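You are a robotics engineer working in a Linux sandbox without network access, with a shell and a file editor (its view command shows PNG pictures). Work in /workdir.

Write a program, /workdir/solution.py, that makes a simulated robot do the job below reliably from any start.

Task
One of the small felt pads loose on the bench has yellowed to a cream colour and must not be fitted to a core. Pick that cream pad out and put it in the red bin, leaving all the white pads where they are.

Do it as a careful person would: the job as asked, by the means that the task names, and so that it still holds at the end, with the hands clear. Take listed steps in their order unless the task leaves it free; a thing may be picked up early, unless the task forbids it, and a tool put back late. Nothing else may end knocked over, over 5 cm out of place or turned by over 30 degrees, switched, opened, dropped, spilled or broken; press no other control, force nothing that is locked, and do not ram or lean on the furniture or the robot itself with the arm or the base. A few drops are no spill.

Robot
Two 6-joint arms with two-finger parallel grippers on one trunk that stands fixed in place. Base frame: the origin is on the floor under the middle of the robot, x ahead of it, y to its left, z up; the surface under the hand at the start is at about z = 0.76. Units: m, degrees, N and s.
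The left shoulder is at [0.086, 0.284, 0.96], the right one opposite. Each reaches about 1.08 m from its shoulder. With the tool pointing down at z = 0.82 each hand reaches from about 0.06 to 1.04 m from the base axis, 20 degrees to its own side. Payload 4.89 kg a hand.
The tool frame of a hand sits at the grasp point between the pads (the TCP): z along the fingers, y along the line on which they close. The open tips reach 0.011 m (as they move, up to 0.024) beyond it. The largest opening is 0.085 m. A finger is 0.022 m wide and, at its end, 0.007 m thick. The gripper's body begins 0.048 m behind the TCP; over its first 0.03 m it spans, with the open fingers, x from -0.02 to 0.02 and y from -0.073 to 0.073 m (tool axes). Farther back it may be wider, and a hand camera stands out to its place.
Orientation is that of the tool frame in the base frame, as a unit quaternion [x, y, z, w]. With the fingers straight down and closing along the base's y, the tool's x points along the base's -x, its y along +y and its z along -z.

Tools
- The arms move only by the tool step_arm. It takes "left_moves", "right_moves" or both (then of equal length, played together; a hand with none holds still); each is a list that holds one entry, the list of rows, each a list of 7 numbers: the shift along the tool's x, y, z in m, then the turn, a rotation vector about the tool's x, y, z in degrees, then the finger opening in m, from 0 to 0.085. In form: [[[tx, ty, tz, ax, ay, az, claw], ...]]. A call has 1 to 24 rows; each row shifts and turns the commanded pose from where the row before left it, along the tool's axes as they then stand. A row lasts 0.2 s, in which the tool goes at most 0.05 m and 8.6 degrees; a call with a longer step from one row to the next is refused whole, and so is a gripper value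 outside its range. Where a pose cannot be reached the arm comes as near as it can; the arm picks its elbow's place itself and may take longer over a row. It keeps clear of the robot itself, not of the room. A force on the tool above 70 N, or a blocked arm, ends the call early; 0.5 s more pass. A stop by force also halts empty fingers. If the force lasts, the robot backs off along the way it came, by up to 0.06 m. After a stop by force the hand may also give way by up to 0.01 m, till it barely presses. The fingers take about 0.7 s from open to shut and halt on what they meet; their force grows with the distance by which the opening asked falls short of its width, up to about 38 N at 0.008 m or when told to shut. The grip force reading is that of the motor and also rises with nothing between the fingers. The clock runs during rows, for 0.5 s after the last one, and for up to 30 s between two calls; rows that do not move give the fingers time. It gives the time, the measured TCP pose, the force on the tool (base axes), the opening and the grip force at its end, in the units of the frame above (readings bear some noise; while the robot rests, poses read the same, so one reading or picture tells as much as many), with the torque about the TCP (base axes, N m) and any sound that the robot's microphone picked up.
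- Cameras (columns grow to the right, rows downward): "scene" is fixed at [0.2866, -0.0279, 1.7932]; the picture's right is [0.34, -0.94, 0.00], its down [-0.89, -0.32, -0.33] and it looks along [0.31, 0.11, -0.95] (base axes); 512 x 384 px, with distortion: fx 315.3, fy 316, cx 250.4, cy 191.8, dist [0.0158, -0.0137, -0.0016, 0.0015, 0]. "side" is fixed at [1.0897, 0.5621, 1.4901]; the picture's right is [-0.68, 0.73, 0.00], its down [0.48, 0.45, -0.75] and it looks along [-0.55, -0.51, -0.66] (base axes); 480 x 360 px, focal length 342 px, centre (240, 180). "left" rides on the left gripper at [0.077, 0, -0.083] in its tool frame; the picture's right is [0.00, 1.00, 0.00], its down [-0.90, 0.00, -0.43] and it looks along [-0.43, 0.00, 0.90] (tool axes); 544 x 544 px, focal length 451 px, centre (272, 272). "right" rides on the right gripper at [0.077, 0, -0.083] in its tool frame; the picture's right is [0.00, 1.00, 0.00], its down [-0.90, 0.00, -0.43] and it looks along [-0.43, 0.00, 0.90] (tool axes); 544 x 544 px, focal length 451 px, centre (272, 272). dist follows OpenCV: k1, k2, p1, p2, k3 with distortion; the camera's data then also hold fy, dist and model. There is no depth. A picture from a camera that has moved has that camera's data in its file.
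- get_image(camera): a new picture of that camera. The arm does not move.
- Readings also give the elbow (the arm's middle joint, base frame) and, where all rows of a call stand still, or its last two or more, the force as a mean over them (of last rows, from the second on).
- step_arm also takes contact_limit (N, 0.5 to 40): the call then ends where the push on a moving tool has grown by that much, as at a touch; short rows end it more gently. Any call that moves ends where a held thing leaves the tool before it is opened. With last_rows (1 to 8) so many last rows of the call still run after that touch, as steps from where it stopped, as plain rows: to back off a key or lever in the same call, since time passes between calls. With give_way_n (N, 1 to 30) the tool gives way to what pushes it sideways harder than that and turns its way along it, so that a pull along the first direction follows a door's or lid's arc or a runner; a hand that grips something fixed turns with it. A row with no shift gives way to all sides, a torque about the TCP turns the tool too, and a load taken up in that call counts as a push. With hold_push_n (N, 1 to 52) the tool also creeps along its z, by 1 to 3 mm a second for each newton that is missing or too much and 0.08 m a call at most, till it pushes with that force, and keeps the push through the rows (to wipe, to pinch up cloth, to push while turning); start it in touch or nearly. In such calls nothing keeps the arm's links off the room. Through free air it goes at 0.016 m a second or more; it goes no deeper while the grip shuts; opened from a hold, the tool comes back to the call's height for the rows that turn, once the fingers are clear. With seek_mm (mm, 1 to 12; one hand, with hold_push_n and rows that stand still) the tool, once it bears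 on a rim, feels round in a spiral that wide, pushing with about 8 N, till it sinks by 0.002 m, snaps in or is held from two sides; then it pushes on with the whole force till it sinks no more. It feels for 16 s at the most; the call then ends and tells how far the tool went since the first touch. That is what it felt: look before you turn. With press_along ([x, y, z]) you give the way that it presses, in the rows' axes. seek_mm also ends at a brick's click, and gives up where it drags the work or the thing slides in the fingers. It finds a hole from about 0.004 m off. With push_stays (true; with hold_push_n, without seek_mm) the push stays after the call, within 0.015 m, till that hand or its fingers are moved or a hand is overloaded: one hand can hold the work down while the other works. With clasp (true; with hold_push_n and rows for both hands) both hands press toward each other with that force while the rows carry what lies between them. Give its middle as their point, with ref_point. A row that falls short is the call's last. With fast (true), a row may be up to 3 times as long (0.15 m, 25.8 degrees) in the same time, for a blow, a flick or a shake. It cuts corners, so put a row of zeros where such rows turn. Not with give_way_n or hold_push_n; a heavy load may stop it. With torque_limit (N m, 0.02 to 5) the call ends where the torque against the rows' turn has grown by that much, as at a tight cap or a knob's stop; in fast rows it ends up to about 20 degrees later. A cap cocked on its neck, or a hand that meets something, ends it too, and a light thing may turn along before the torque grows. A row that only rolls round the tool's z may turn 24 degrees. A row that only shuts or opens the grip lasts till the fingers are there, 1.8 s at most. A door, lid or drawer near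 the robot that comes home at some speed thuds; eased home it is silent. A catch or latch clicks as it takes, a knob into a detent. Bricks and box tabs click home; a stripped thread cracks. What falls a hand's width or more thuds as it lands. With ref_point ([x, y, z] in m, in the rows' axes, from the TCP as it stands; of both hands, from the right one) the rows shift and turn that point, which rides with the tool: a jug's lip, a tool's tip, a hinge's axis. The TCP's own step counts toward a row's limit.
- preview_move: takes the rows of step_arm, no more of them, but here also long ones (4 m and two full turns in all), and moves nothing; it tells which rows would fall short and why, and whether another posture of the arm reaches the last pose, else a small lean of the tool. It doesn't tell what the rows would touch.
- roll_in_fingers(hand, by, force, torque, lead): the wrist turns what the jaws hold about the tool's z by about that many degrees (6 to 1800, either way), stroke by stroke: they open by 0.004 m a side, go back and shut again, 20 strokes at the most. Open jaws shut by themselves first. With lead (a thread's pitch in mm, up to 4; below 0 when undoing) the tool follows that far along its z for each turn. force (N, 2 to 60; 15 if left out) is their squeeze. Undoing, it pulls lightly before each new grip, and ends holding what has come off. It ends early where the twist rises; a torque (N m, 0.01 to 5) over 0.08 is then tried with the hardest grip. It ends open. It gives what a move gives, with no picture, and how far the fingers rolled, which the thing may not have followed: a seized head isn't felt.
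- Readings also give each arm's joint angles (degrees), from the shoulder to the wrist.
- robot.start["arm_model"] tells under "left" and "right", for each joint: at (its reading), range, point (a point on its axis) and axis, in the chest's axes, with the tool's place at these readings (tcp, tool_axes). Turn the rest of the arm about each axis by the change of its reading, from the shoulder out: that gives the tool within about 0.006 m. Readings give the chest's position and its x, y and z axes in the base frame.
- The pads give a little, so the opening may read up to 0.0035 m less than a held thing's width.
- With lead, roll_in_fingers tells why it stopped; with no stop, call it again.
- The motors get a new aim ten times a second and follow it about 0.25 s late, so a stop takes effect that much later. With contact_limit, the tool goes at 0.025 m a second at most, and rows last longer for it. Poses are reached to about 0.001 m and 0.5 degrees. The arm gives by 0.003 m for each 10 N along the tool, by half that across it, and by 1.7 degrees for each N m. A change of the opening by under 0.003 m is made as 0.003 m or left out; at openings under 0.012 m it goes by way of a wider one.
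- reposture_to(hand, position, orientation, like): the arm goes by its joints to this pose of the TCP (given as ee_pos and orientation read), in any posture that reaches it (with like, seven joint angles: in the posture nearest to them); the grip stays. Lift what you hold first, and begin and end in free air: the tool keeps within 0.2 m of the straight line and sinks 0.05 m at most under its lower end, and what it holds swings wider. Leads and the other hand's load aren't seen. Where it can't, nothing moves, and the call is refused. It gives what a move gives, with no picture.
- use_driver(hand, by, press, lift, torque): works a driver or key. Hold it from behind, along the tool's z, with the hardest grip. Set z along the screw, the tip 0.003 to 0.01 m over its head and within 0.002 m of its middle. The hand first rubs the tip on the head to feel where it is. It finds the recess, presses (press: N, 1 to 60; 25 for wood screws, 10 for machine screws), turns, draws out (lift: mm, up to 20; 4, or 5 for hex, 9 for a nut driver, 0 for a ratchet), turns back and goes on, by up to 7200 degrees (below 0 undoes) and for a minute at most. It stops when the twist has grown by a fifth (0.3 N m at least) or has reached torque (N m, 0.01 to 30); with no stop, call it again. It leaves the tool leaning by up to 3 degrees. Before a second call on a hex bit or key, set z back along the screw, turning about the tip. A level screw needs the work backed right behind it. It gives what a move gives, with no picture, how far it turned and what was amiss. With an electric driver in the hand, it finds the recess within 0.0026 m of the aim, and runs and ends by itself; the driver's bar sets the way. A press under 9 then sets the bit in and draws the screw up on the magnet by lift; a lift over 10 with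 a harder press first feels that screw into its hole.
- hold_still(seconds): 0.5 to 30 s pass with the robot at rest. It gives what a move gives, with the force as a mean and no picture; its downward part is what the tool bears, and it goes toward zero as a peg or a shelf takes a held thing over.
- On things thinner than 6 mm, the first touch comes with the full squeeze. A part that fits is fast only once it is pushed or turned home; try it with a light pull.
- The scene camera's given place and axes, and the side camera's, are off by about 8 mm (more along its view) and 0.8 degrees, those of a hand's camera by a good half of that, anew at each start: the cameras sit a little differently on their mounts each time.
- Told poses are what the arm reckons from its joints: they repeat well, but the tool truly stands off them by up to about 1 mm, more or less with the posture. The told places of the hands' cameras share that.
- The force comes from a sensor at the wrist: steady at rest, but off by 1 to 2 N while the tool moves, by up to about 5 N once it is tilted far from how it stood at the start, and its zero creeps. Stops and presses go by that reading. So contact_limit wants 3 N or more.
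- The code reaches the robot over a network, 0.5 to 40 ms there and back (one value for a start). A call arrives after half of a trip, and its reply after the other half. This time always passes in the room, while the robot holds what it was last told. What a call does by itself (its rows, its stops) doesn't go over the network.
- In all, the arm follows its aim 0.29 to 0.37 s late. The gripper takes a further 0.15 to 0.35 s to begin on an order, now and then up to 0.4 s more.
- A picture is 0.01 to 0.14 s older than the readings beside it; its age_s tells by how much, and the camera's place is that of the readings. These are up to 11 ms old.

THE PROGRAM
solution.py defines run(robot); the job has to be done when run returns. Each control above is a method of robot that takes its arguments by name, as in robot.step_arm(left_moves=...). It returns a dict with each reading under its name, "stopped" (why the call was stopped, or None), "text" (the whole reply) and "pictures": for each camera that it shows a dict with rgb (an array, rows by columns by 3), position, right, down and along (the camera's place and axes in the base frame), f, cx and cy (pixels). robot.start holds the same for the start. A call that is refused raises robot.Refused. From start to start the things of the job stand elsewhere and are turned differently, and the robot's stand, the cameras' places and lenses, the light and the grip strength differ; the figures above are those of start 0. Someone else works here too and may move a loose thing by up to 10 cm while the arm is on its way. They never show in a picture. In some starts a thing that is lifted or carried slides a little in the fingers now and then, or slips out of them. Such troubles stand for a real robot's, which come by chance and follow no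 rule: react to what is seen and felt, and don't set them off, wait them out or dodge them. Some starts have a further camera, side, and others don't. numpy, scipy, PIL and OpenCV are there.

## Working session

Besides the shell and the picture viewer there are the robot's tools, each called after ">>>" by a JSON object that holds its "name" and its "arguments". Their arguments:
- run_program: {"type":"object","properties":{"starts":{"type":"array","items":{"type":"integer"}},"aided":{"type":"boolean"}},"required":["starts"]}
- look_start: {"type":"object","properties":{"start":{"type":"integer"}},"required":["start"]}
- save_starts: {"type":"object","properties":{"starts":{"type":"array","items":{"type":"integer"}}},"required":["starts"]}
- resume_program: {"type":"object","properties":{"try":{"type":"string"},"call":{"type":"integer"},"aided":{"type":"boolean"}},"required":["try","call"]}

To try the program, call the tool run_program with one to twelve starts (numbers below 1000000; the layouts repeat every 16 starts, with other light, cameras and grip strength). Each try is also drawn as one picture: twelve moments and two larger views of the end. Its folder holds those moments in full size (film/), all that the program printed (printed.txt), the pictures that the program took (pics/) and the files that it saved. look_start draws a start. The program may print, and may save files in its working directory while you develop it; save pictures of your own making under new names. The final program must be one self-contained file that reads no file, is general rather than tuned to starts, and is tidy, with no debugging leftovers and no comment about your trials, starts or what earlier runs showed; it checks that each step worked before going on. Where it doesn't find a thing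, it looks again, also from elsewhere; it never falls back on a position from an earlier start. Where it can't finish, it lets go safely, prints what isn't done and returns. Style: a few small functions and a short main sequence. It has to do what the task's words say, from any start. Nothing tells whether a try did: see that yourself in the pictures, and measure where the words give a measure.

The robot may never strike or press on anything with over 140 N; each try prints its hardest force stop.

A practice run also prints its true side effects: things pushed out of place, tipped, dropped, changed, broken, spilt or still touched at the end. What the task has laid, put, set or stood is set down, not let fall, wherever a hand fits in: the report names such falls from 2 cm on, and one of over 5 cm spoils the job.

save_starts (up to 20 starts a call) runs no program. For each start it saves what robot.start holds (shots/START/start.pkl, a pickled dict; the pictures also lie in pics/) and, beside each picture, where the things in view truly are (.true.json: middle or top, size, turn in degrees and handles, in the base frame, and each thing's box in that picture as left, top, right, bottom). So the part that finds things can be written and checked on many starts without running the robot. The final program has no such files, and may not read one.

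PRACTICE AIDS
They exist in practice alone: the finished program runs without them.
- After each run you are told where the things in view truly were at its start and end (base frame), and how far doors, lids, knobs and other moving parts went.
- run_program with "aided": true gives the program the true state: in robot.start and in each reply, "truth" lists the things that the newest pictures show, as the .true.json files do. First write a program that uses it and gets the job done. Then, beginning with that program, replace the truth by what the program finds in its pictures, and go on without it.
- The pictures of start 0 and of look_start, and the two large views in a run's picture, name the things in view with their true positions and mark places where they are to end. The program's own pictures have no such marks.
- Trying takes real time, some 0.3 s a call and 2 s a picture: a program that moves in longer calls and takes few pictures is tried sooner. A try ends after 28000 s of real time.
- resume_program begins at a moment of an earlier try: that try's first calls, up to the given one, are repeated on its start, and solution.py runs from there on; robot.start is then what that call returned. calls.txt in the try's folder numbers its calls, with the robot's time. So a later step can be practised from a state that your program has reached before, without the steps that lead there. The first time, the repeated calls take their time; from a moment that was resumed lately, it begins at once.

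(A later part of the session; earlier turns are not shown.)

View /workdir/pics/m.png

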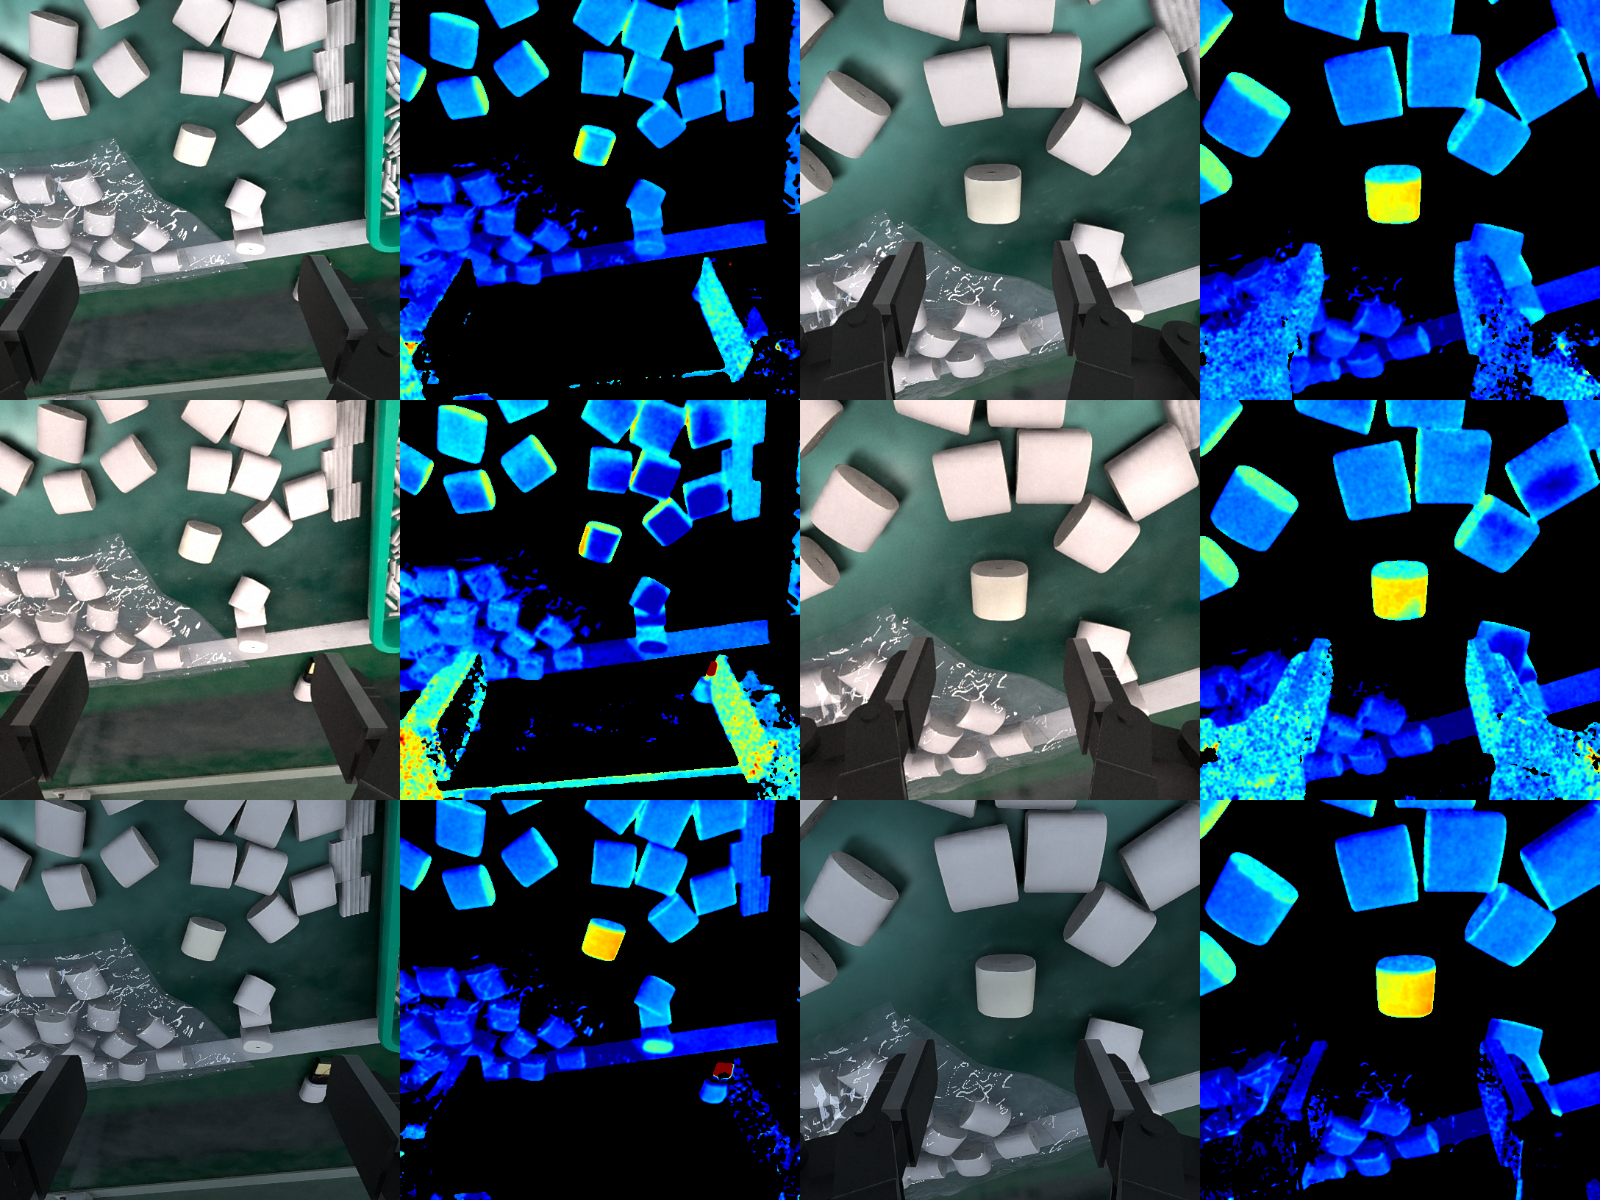

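>>> {"name": "save_starts", "arguments": {"starts": [100,101,102,103,104,105,106,107,108,109,110,111,112,113,114,115,116,117,118,119]}}

```text
shots/100: start.pkl, pics/000_scene.true.json, pics/000_right.true.json, pics/000_left.true.json, pics/000_side.true.json
shots/101: start.pkl, pics/000_scene.true.json, pics/000_right.true.json, pics/000_left.true.json, pics/000_side.true.json
shots/102: start.pkl, pics/000_scene.true.json, pics/000_right.true.json, pics/000_left.true.json, pics/000_side.true.json
shots/103: start.pkl, pics/000_scene.true.json, pics/000_right.true.json, pics/000_left.true.json, pics/000_side.true.json
shots/104: start.pkl, pics/000_scene.true.json, pics/000_right.true.json, pics/000_left.true.json, pics/000_side.true.json
shots/105: start.pkl, pics/000_scene.true.json, pics/000_right.true.json, pics/000_left.true.json, pics/000_side.true.json
shots/106: start.pkl, pics/000_scene.true.json, pics/000_right.true.json, pics/000_left.true.json, pics/000_side.true.json
shots/107: start.pkl, pics/000_scene.true.json, pics/000_right.true.json, pics/000_left.true.json, pics/000_side.true.json
shots/108: start.pkl, pics/000_scene.true.json, pics/000_right.true.json, pics/000_left.true.json, pics/000_side.true.json
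shots/109: start.pkl, pics/000_scene.true.json, pics/000_right.true.json, pics/000_left.true.json, pics/000_side.true.json
shots/110: start.pkl, pics/000_scene.true.json, pics/000_right.true.json, pics/000_left.true.json, pics/000_side.true.json
shots/111: start.pkl, pics/000_scene.true.json, pics/000_right.true.json, pics/000_left.true.json, pics/000_side.true.json
shots/112: start.pkl, pics/000_scene.true.json, pics/000_right.true.json, pics/000_left.true.json, pics/000_side.true.json
shots/113: start.pkl, pics/000_scene.true.json, pics/000_right.true.json, pics/000_left.true.json, pics/000_side.true.json
shots/114: start.pkl, pics/000_scene.true.json, pics/000_right.true.json, pics/000_left.true.json, pics/000_side.true.json
shots/115: start.pkl, pics/000_scene.true.json, pics/000_right.true.json, pics/000_left.true.json, pics/000_side.true.json
shots/116: start.pkl, pics/000_scene.true.json, pics/000_right.true.json, pics/000_left.true.json, pics/000_side.true.json
shots/117: start.pkl, pics/000_scene.true.json, pics/000_right.true.json, pics/000_left.true.json, pics/000_side.true.json
shots/118: start.pkl, pics/000_scene.true.json, pics/000_right.true.json, pics/000_left.true.json, pics/000_side.true.json
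shots/119: start.pkl, pics/000_scene.true.json, pics/000_right.true.json, pics/000_left.true.json, pics/000_side.true.json
```

```bash
cd /workdir; cat > y2.py <<'E'
import pickle,sys,glob,numpy as np,cv2
def proj(c,p):
    d=np.array(p)-c['position']; z=d@c['along']
    return int(c['cx']+c['f']*(d@c['right'])/z), int(c['cy']+c.get('fy',c['f'])*(d@c['down'])/z)
for s in (1,7,9,10,15,13,24):
    log=pickle.load(open(f'runs/003_start{s}/log.pkl','rb'))
    o=f'{s}'
    for tag,c,r in log:
        if c in('left','right') and tag in('high','low','end'):
            p=r['pictures'][c]; t=r['truth'][0]
            u,v=proj(p,np.array(t['centre'])+[0,0,0.009])
            o+=f' {c[0]}-{tag} {p["rgb"][v-3:v+4,u-3:u+4].mean((0,1)).round().astype(int)} m{p["rgb"].mean():.0f} f{p["rgb"][440:480,10:40].mean():.0f}|'
    print(o)
o=[]
for s in range(100,120):
    d=pickle.load(open(f'shots/{s}/start.pkl','rb'))
    o.append((s,[int(np.percentile(d['pictures'][c]['rgb'].min(2),99)) for c in ('scene','left')]))
print(o)
E
python y2.py
```

```text
1 l-high [254 247 227] m99 f48| l-low [195 189 174] m97 f99| l-end [228 220 204] m81 f45| r-high [210 192 177] m77 f24| r-low [211 193 178] m77 f26|
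7 l-high [255 254 253] m110 f31| l-low [230 224 210] m110 f45| l-end [255 255 255] m102 f32| r-high [224 220 213] m90 f31| r-low [212 208 200] m86 f31|
9 l-high [254 254 252] m113 f31| l-low [249 229 208] m114 f32| l-end [254 250 229] m94 f28| r-high [255 255 255] m115 f53| r-low [255 252 238] m104 f52|
10 l-high [224 212 193] m85 f50| l-low [190 180 166] m82 f66| l-end [227 214 197] m76 f36| r-high [226 215 196] m80 f52| r-low [210 201 184] m75 f51|
15 l-high [193 190 180] m76 f23| l-low [197 195 186] m88 f36| l-end [197 195 186] m69 f20| r-high [181 178 171] m66 f40| r-low [180 178 171] m68 f31|
13 l-high [168 177 175] m68 f23| l-low [153 161 161] m75 f54| l-end [162 162 161] m60 f27|
24 l-high [215 214 206] m86 f37| l-low [217 216 207] m103 f99| l-end [181 174 167] m58 f35|
[(100, [222, 189]), (101, [201, 207]), (102, [245, 255]), (103, [236, 236]), (104, [254, 233]), (105, [255, 250]), (106, [239, 240]), (107, [244, 207]), (108, [237, 210]), (109, [254, 207]), (110, [221, 220]), (111, [238, 170]), (112, [238, 220]), (113, [243, 225]), (114, [211, 235]), (115, [248, 219]), (116, [215, 209]), (117, [255, 255]), (118, [195, 227]), (119, [234, 169])]
```

```bash
cd /workdir; cat > solution.py <<'E'
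"""Pick the cream felt pad from among the white ones and set it down in the red bin.

A pose is the array [x, y, z, yaw, lean_x, lean_y]: the TCP, the tool's turn about the
vertical, and how far the fingers lean toward the base's x and y (angles in radians).
"""
from collections import namedtuple
from itertools import product

import cv2
import numpy as np
from scipy import ndimage
from scipy.spatial.transform import Rotation

BENCH_Z = 0.76
PAD_WIDTH, PAD_THICKNESS, PAD_LENGTH = 0.032, 0.018, 0.030
BIN_RIM_HALF = np.array([0.0765, 0.1015])
BIN_FLOOR_HALF = np.array([0.062, 0.087])
BIN_RIM_Z, BIN_FLOOR_Z = BENCH_Z + 0.085, BENCH_Z + 0.003

FULL_OPENING = 0.085
TIP_REACH, TIP_HALF_WIDTH, TIP_THICKNESS = 0.024, 0.011, 0.007
MAX_STRETCH = 0.805      # shoulder to wrist, with the elbow still a little bent
TRAVEL_Z, BIN_LOOK_Z = BENCH_Z + 0.14, BENCH_Z + 0.19
WIDE_LOOK, CLOSE_LOOK = 0.20, 0.075    # from the TCP to the place looked at
CREAM_HINT, CREAM_SURE = 20e-6, 200e-6    # cream area (m^2) worth a look, and beyond doubt
ATTEMPTS = 10

Pad = namedtuple("Pad", "centre yaw upright")
Bin = namedtuple("Bin", "xy yaw")


class Setback(Exception):
    """A step did not work out; the job goes on from a fresh look."""


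def turned(points, yaw):
    """2D points turned about the origin."""
    cos, sin = np.cos(yaw), np.sin(yaw)
    return np.asarray(points) @ [[cos, sin], [-sin, cos]]


def corners(half):
    return np.array(list(product(*[(-h, h) for h in half])))


def at_height(xy, z):
    return np.column_stack([xy, np.full(len(xy), z)])


def distance(a, b):
    return float(np.hypot(a[0] - b[0], a[1] - b[1]))


# ---------------------------------------------------------------- seeing

class View:
    """A picture redrawn as a map of a level plane, in which sizes read in metres."""

    def __init__(self, picture, centre, half, cell, z=BENCH_Z + PAD_THICKNESS / 2):
        self.eye, self.cell, self.z = np.asarray(picture["position"]), cell, z
        self.origin = np.asarray(centre[:2]) - half
        steps = np.arange(0, 2 * half, cell)
        self.xy = np.dstack(np.meshgrid(steps, steps)) + self.origin
        rays = np.dstack([self.xy, np.full(self.xy.shape[:2], z)]) - self.eye
        depth = np.maximum(rays @ picture["along"], 1e-3)
        u, v = rays @ picture["right"] / depth, rays @ picture["down"] / depth
        k1, k2, p1, p2, k3 = picture.get("dist", np.zeros(5))
        r2 = np.minimum(u * u + v * v, 2.0)
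        gain = 1 + r2 * (k1 + r2 * (k2 + r2 * k3))
        u, v = (u * gain + 2 * p1 * u * v + p2 * (r2 + 2 * u * u),
                v * gain + 2 * p2 * u * v + p1 * (r2 + 2 * v * v))
        column = picture["cx"] + picture["f"] * u - 0.5
        row = picture["cy"] + picture.get("fy", picture["f"]) * v - 0.5
        rgb = np.asarray(picture["rgb"], np.float32)
        self.seen = ((column > 1) & (column < rgb.shape[1] - 2)
                     & (row > 1) & (row < rgb.shape[0] - 2))
        blur = np.clip(0.5 * cell * picture["f"] / (self.eye[2] - z), 0.4, 1.5)
        self.rgb = 1 + cv2.remap(cv2.GaussianBlur(rgb, (0, 0), blur), column.astype(np.float32),
                                 row.astype(np.float32), cv2.INTER_LINEAR)
        self.tint = np.log(self.rgb[..., :2] / self.rgb[..., 2:])    # red and green over blue
        self.balance(np.zeros(2))

    def balance(self, white):
        """Sort the cells by colour, given the tint that a white pad has in this camera."""
        tint = self.tint - white
        green = tint[..., 1] - tint[..., 0]
        clipped = self.rgb > 250
        yellow = np.where(clipped.any(2), tint.max(2), tint.mean(2))
        self.level = self.rgb.mean(2)
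        self.bench = self.seen & (green > 0.16) & (green < 1.4) & (abs(tint[..., 1] - 0.25) < 0.4)
        self.red = self.seen & (green < -0.55) & (tint[..., 1] < -0.3 * green)
        self.pale = self.seen & (abs(green) < 0.11) & (abs(yellow) < 0.16) & (self.level > 55)
        self.glaring = clipped[..., 2]
        lit = self.pale & ~self.glaring & (abs(green) < 0.06) & (self.level > 70)
        self.cream = lit * np.interp(yellow, [0.04, 0.06, 0.12, 0.15], [0, 1, 1, 0])

    def covered(self, points):
        """The mask of the cells that a convex body with these corners hides."""
        rays = np.asarray(points) - self.eye
        xy = self.eye[:2] + rays[:, :2] * (self.z - self.eye[2]) / rays[:, 2:]
        outline = cv2.convexHull(np.round((xy - self.origin) / self.cell * 16).astype(np.int32))
        return cv2.fillConvexPoly(np.zeros(self.seen.shape, np.uint8), outline, 1, shift=4) > 0

    def blobs(self, mask, least, most):
        """The masks of the connected patches whose area lies between least and most."""
        side = max(2, round(0.005 / self.cell))
        mask = cv2.morphologyEx(mask.astype(np.uint8), cv2.MORPH_OPEN, np.ones((side, side)))
        count, labels, stats, _ = cv2.connectedComponentsWithStats(mask)
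        return [labels == i for i in range(1, count)
                if least < stats[i, cv2.CC_STAT_AREA] * self.cell ** 2 < most]


def loose_pads(view):
    """Place and tint of each pale, pad-sized thing that lies by itself on the bench."""
    found = []
    for blob in view.blobs(view.seen & ~view.bench, 700e-6, 2200e-6):
        top = blob & view.pale & (view.level > 0.72 * view.level[blob].max())
        true_colour = top & (view.rgb.max(2) < 248)
        if (top.sum() > 0.35 * blob.sum() and true_colour.sum() > 0.05 * blob.sum()
                and np.ptp(view.xy[blob], axis=0).max() < 0.06 and view.level[top].mean() > 90):
            found.append((view.xy[blob].mean(0), np.median(view.tint[true_colour], axis=0)))
    return found


def cream_spots(view, count):
    """The places of the largest pad-sized cream patches, with their cream areas, best first."""
    def total(values, side):
        cells = round(side / view.cell) | 1
        return cv2.boxFilter(values, -1, (cells, cells), normalize=False) * view.cell ** 2

    near = total(view.cream, 0.044)
    area = near - (total(view.cream, 0.07) - near)
    peaks = ndimage.gaussian_filter(area, 0.006 / view.cell)
    spots = []
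    for _ in range(count):
        best = np.unravel_index(peaks.argmax(), peaks.shape)
        if area[best] > CREAM_HINT:
            spots.append((view.xy[best], area[best]))
        peaks[np.linalg.norm(view.xy - view.xy[best], axis=2) < 0.04] = -np.inf
    return spots


def climb(score, start, steps, rounds):
    """Maximise score by steps along each parameter, halving the steps round by round."""
    best, value = np.array(start, float), score(np.array(start, float))
    moves = [sign * move for move in np.diag(steps) if move.any() for sign in (1, -1)]
    for scale in 0.5 ** np.arange(rounds):
        for _ in range(12):
            before = value
            for move in moves:
                trial = score(best + scale * move)
                if trial > value:
                    best, value = best + scale * move, trial
            if value == before:
                break
    return value, best


def pad_ends(pad):
    """The rims of a pad's two flat, oval ends; yaw is the direction of its width."""
    angle = np.linspace(0, 2 * np.pi, 20, endpoint=False)
    wide, thick = (np.sign(c) * abs(c) ** 0.85 * size / 2 for c, size in
                   ((np.cos(angle), PAD_WIDTH), (np.sin(angle), PAD_THICKNESS)))
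    ends = []
    for side in (-1, 1):
        along = np.full(len(angle), side * PAD_LENGTH / 2)
        y, z = (thick, along) if pad.upright else (along, thick)
        ends.append(np.column_stack([turned(np.column_stack([wide, y]), pad.yaw), z]) + pad.centre)
    return ends


def pad_height(upright):
    return PAD_LENGTH if upright else PAD_THICKNESS


def fit_pad(view, xy):
    """Fit a lying or upright pad near xy. Only its curved side shows the cream colour."""
    as_side = np.where(view.pale, np.where(view.glaring, 0.6, 1.2 * view.cream - 0.2), -1.0)
    as_end = np.where(view.pale, 0.6 - view.cream, -1.0)

    def posed(values, upright):
        x, y, yaw, raised = values
        rest = np.array([x, y, BENCH_Z + pad_height(upright) / 2])
        sight = view.eye - rest
        return Pad(rest + sight * np.clip(raised, 0, 0.05) / sight[2], yaw, upright)

    def score(pad):
        ends = pad_ends(pad)
        total = as_side[view.covered(np.vstack(ends))].sum()
        for end in ends:
            if (view.eye - end.mean(0)) @ (end.mean(0) - pad.centre) > 0:
                total += (as_end - as_side)[view.covered(end)].sum()
        return total

    def fit(start, upright, steps, rounds):
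        return *climb(lambda v: score(posed(v, upright)), start, steps, rounds), upright

    _, values, upright = max((fit([*xy, yaw, 0], upright, [0.004, 0.004, 0.2, 0], 2)
                              for yaw in np.radians(range(0, 180, 30)) for upright in (False, True)),
                             key=lambda result: result[0])
    _, aloft, _ = fit(values, upright, [0.002, 0.002, 0.1, 0.008], 3)
    if aloft[3] < 0.01:
        _, aloft, _ = fit(values, upright, [0.002, 0.002, 0.1, 0], 3)
    return posed(aloft, upright)


def bin_corners(bin_, half, z):
    return at_height(turned(corners(half), bin_.yaw) + bin_.xy, z)


def fit_bin(view):
    """The red bin that the view shows, or None."""
    for blob in sorted(view.blobs(view.red, 0.008, 0.07), key=lambda b: -b.sum()):
        inside = view.covered(at_height(view.xy[blob], view.z))
        evidence = inside * 1.0 - (view.seen & ~inside) * np.where(view.bench, 1.0, 0.2)

        def outline(values):
            bin_ = Bin(values[:2], values[2])
            return view.covered(np.vstack([bin_corners(bin_, BIN_RIM_HALF - 0.001, BIN_RIM_Z),
                                           bin_corners(bin_, BIN_FLOOR_HALF, BENCH_Z)]))

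        middle = view.xy[inside].mean(0)
        _, values = max((climb(lambda v: evidence[outline(v)].sum(), [*middle, yaw],
                               [0.016, 0.016, 0.2], 4) for yaw in np.radians([0, 45, 90, 135])),
                        key=lambda result: result[0])
        fitted = outline(values)
        if (fitted & inside).sum() > max(0.6 * fitted.sum(), 0.85 * inside.sum()):
            return Bin(values[:2], values[2])
    return None
E
cat > ev.py <<'E'
import pickle,sys,glob,json,time,numpy as np,cv2
from solution import *
def pics():
    for f in sorted(glob.glob('shots/*/start.pkl')):
        d=pickle.load(open(f,'rb')); T=json.load(open(f[:-9]+'pics/000_scene.true.json'))['things']
        for c in ('scene','side'): yield f.split('/')[1],c,d['pictures'][c],T
rank={'scene':[],'side':[]}; o={'scene':[],'side':[]}
for s,c,p,T in pics():
    t0=time.time()
    v=View(p,(0.72,0),0.7,0.0025)
    lp=loose_pads(v)
    if len(lp)>=3: v.balance(np.median([t for _,t in lp],0))
    sp=cream_spots(v,8)
    r=[i for i,(xy,a) in enumerate(sp) if distance(xy,T[0]['centre'])<0.04]
    t1=time.time()
    b=fit_bin(View(p,(0.72,0),0.7,0.004,BIN_RIM_Z))
    be=None if b is None else (round(distance(b.xy,T[1]['centre'])*1000),round((np.degrees(b.yaw)-T[1]['yaw']+90)%180-90))
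    o[c].append(f"{s}: n{len(lp)} r{r[0] if r else '-'} a{int(sp[r[0]][1]*1e6) if r else 0} b{be}")
for c in o: print(c,'; '.join(o[c]))
print(t1-t0,time.time()-t1)
E
python ev.py
```

```text
scene 0: n12 r0 a684 b(19, 4); 1: n14 r1 a631 b(14, 1); 10: n12 r0 a621 b(14, -4); 100: n13 r0 a672 b(15, 0); 101: n12 r0 a668 b(13, -1); 102: n13 r2 a234 b(15, 1); 103: n14 r1 a368 b(8, 1); 104: n14 r0 a607 b(10, 2); 105: n13 r1 a217 b(4, 0); 106: n14 r0 a504 b(6, 0); 107: n11 r3 a235 b(12, 2); 108: n16 r0 a347 b(15, -2); 109: n11 r0 a630 b(26, -1); 11: n11 r0 a688 b(20, -1); 110: n12 r1 a711 b(6, 1); 111: n13 r0 a598 b(7, 1); 112: n13 r0 a613 b(16, -4); 113: n14 r0 a678 b(22, 0); 114: n13 r1 a599 b(19, 0); 115: n11 r0 a793 b(5, 2); 116: n13 r0 a661 b(4, -1); 117: n14 r0 a611 b(16, 0); 118: n15 r0 a767 b(8, -1); 119: n14 r0 a748 b(14, -1); 12: n14 r0 a716 b(6, 0); 13: n12 r0 a721 b(10, 1); 14: n13 r0 a714 b(14, -3); 15: n13 r1 a657 b(27, -2); 2: n13 r0 a708 b(22, 1); 3: n12 r0 a843 b(6, 0); 4: n17 r0 a637 b(8, 3); 5: n14 r0 a633 b(16, -1); 6: n13 r0 a681 b(22, 0); 7: n13 r0 a504 b(20, 1); 8: n14 r0 a583 b(16, 0); 9: n14 r2 a542 b(3, -2)
side 0: n12 r1 a839 b(16, -2); 1: n11 r- a0 b(21, 2); 10: n3 r0 a765 b(20, 2); 100: n12 r0 a797 b(29, 0); 101: n4 r0 a864 b(26, 0); 102: n5 r- a0 b(5, -2); 103: n0 r0 a944 b(7, 0); 104: n9 r0 a889 b(14, 1); 105: n7 r0 a93 b(7, 3); 106: n4 r2 a242 b(6, 7); 107: n8 r1 a295 b(5, 0); 108: n7 r0 a264 b(1, -1); 109: n13 r0 a791 b(22, 0); 11: n8 r0 a820 b(16, 2); 110: n13 r0 a681 b(19, 1); 111: n13 r0 a765 b(6, 3); 112: n2 r0 a837 b(11, 0); 113: n13 r2 a740 b(9, 0); 114: n4 r0 a1037 b(7, -1); 115: n9 r0 a935 b(5, -3); 116: n5 r0 a859 b(4, 2); 117: n12 r3 a407 b(23, 0); 118: n4 r1 a921 b(5, 0); 119: n9 r1 a810 b(13, 4); 12: n3 r1 a863 b(5, 4); 13: n11 r0 a774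 b(18, 3); 14: n8 r0 a843 b(12, -4); 15: n4 r0 a970 b(21, 3); 2: n13 r0 a822 b(24, 2); 3: n4 r0 a918 b(3, -1); 4: n8 r0 a875 b(7, -1); 5: n8 r2 a776 b(17, -5); 6: n8 r0 a810 b(8, 1); 7: n12 r1 a272 b(23, 1); 8: n4 r0 a586 b(7, 0); 9: n6 r2 a558 b(6, -4)
0.22156214714050293 0.037694692611694336
```

```bash
cd /workdir; cat > ev2.py <<'E'
import pickle,sys,glob,json,time,numpy as np,cv2
from solution import *
for f in sorted(glob.glob('runs/00[23]_*/log.pkl')):
    log=pickle.load(open(f,'rb')); W={'left':[],'right':[]}; o=f.split('/')[1][4:]
    for tag,c,r in log:
        if c not in W: continue
        p=r['pictures'][c]; T=r['truth']
        if tag in('high','low'):
            t=T[0]
            v=View(p,t['centre'],0.3 if tag=='high' else 0.16,0.002 if tag=='high' else 0.001)
            lp=loose_pads(v); W[c]+=[x for _,x in lp]
            w=np.median(W[c],0) if len(W[c])>=3 else None
            if w is None: o+=f' |{c[0]}{tag} noref{len(lp)}'; continue
            v.balance(w)
            sp=cream_spots(v,4)
            tr=[a for xy,a in sp if distance(xy,t['centre'])<0.025]; fa=[a for xy,a in sp if distance(xy,t['centre'])>=0.025]
            o+=f' |{c[0]}{tag} n{len(lp)} T{int(max(tr+[0])*1e6)} F{int(max(fa+[0])*1e6)}'
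            if tag=='low':
                t0=time.time(); xy=[xy for xy,a in sp if distance(xy,t['centre'])<0.025][0]
                pad=fit_pad(View(p,xy,0.06,0.0007) if 0 else (lambda u:(u.balance(w),u)[1])(View(p,xy,0.06,0.0007)),xy)
                o+=f" e{np.round((pad.centre-t['centre'])*1000,1)} y{(np.degrees(pad.yaw)-t['yaw']+90)%180-90:.0f} {'U' if pad.upright else ''}{time.time()-t0:.1f}s"
        if tag=='over':
            t=[t for t in T if t['name']=='reject bin']
            if t and distance(t[0]['centre'],r['left_ee_pos'])<0.1:
                t=t[0]; b=fit_bin(View(p,t['centre'],0.25,0.002,BIN_RIM_Z))
                o+=' |bin '+('None' if b is None else f"{distance(b.xy,t['centre'])*1000:.0f} {(np.degrees(b.yaw)-t['yaw']+90)%180-90:.0f}")
    print(o)
E
python ev2.py
```

```text
Traceback (most recent call last):
  File "/workdir/ev2.py", line 24, in <module>
    if t and distance(t[0]['centre'],r['left_ee_pos'])<0.1:
                                     ~^^^^^^^^^^^^^^^
KeyError: 'left_ee_pos'
```

```bash
cd /workdir; sed -i "s/r\['left_ee_pos'\])<0.1/p['position'])<0.13/" ev2.py; python ev2.py
```

```text
start0 |lhigh n5 T998 F0 |llow n3 T1074 F0 e[ 2. -2.  0.] y0 0.1s |bin 3 3
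start11 |lhigh n6 T969 F51 |llow n3 T913 F48 e[0.5 0.5 0. ] y0 0.1s
start1 |lhigh n5 T942 F44 |llow n4 T939 F0 e[5.  0.5 0. ] y-1 0.1s |rhigh n5 T862 F87 |rlow n2 T885 F153 e[-1.  0.  0.] y1 0.1s
start10 |lhigh n5 T888 F64 |llow n3 T872 F179 e[ 1.5 -0.5  0. ] y0 0.1s |rhigh noref1 |rlow noref1
start13 |lhigh n4 T942 F0 |llow n3 T945 F0 e[-0.5  4.5  0. ] y2 0.1s |bin 8 2
start15 |lhigh n4 T935 F99 |llow n3 T897 F231 e[-1.  -0.5  0. ] y-1 0.1s |rhigh n3 T774 F30 |rlow n1 T44 F0 e[-7.  -2.5  6. ] y41 U0.1s
start2 |lhigh n4 T990 F36 |llow n3 T1068 F59 e[ 5.  -2.5  0. ] y0 0.1s |bin 8 -3
start22 |lhigh n4 T980 F0 |llow n3 T1056 F25 e[5.5 1.  0. ] y0 0.1s |bin 7 -3
start24 |lhigh n4 T937 F45 |llow n3 T944 F98 e[-1. -1.  0.] y-1 0.1s |bin 1 0
start3 |lhigh n4 T960 F64 |llow n3 T973 F139 e[-1.  3.  0.] y-1 0.1s |bin 6 2
start4 |lhigh n4 T926 F0 |llow n3 T931 F0 e[-2.  -3.5  0. ] y-1 0.1s |bin 4 0
start5 |lhigh n4 T916 F59 |llow n3 T861 F133 e[-2.  -1.5  0. ] y-1 0.1s |bin 1 0Traceback (most recent call last):
  File "/workdir/ev2.py", line 19, in <module>
    t0=time.time(); xy=[xy for xy,a in sp if distance(xy,t['centre'])<0.025][0]
                       ~~~~~~~~~~~~~~~~~~~~~~~~~~~~~~~~~~~~~~~~~~~~~~~~~~~~~^^^
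IndexError: list index out of range
```

```bash
cd /workdir; cat > ev3.py <<'E'
import pickle,sys,glob,json,time,numpy as np,cv2
from solution import *
ims=[]
for s,want in ((15,('left','low')),(10,('left','low')),(9,('left','high')),(9,('right','low'))):
    log=pickle.load(open(f'runs/003_start{s}/log.pkl','rb')); W={'left':[],'right':[]}
    for tag,c,r in log:
        if c not in W or tag not in('high','low'): continue
        p=r['pictures'][c]; t=r['truth'][0]
        v=View(p,t['centre'],0.3 if tag=='high' else 0.15,0.0015 if tag=='high' else 0.00075)
        lp=loose_pads(v)
        print(s,c,tag,[np.round(x.mean()*1000) .item() for _,x in lp])
        if len(lp)>=3 and tag=='high': W[c]+=[x for _,x in lp]
        if (c,tag)==want:
            v.balance(np.median(W[c],0) if W[c] else np.zeros(2))
            a=np.clip(v.rgb-1,0,255).astype(np.uint8)[:400,:400,::-1]
            b=np.dstack([v.pale*120+v.glaring*120,v.bench*90+v.cream*255,v.cream*255]).clip(0,255).astype(np.uint8)[:400,:400]
            ims.append(np.vstack([a,b]))
cv2.imwrite('pics/m.png',np.hstack(ims))
E
python ev3.py
```

```text
15 left high [-24.0, -25.0, -25.0, 61.0]
15 left low [-26.0, 53.0, -21.0]
15 right high [44.0, -26.0, -24.0]
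15 right low [42.0]
10 left high [32.0, 34.0, 34.0, 32.0, 115.0]
10 left low [32.0, 112.0, 35.0]
10 right high [114.0]
10 right low [113.0]
9 left high [57.0, 58.0, 55.0, 79.0]
9 left low [56.0, 134.0, 59.0]
9 right high [28.0, 4.0, 6.0, 2.0]
9 right low [76.0]
9 left high [57.0, 58.0, 55.0, 79.0]
9 left low [56.0, 134.0, 59.0]
9 right high [28.0, 4.0, 6.0, 2.0]
9 right low [76.0]
```

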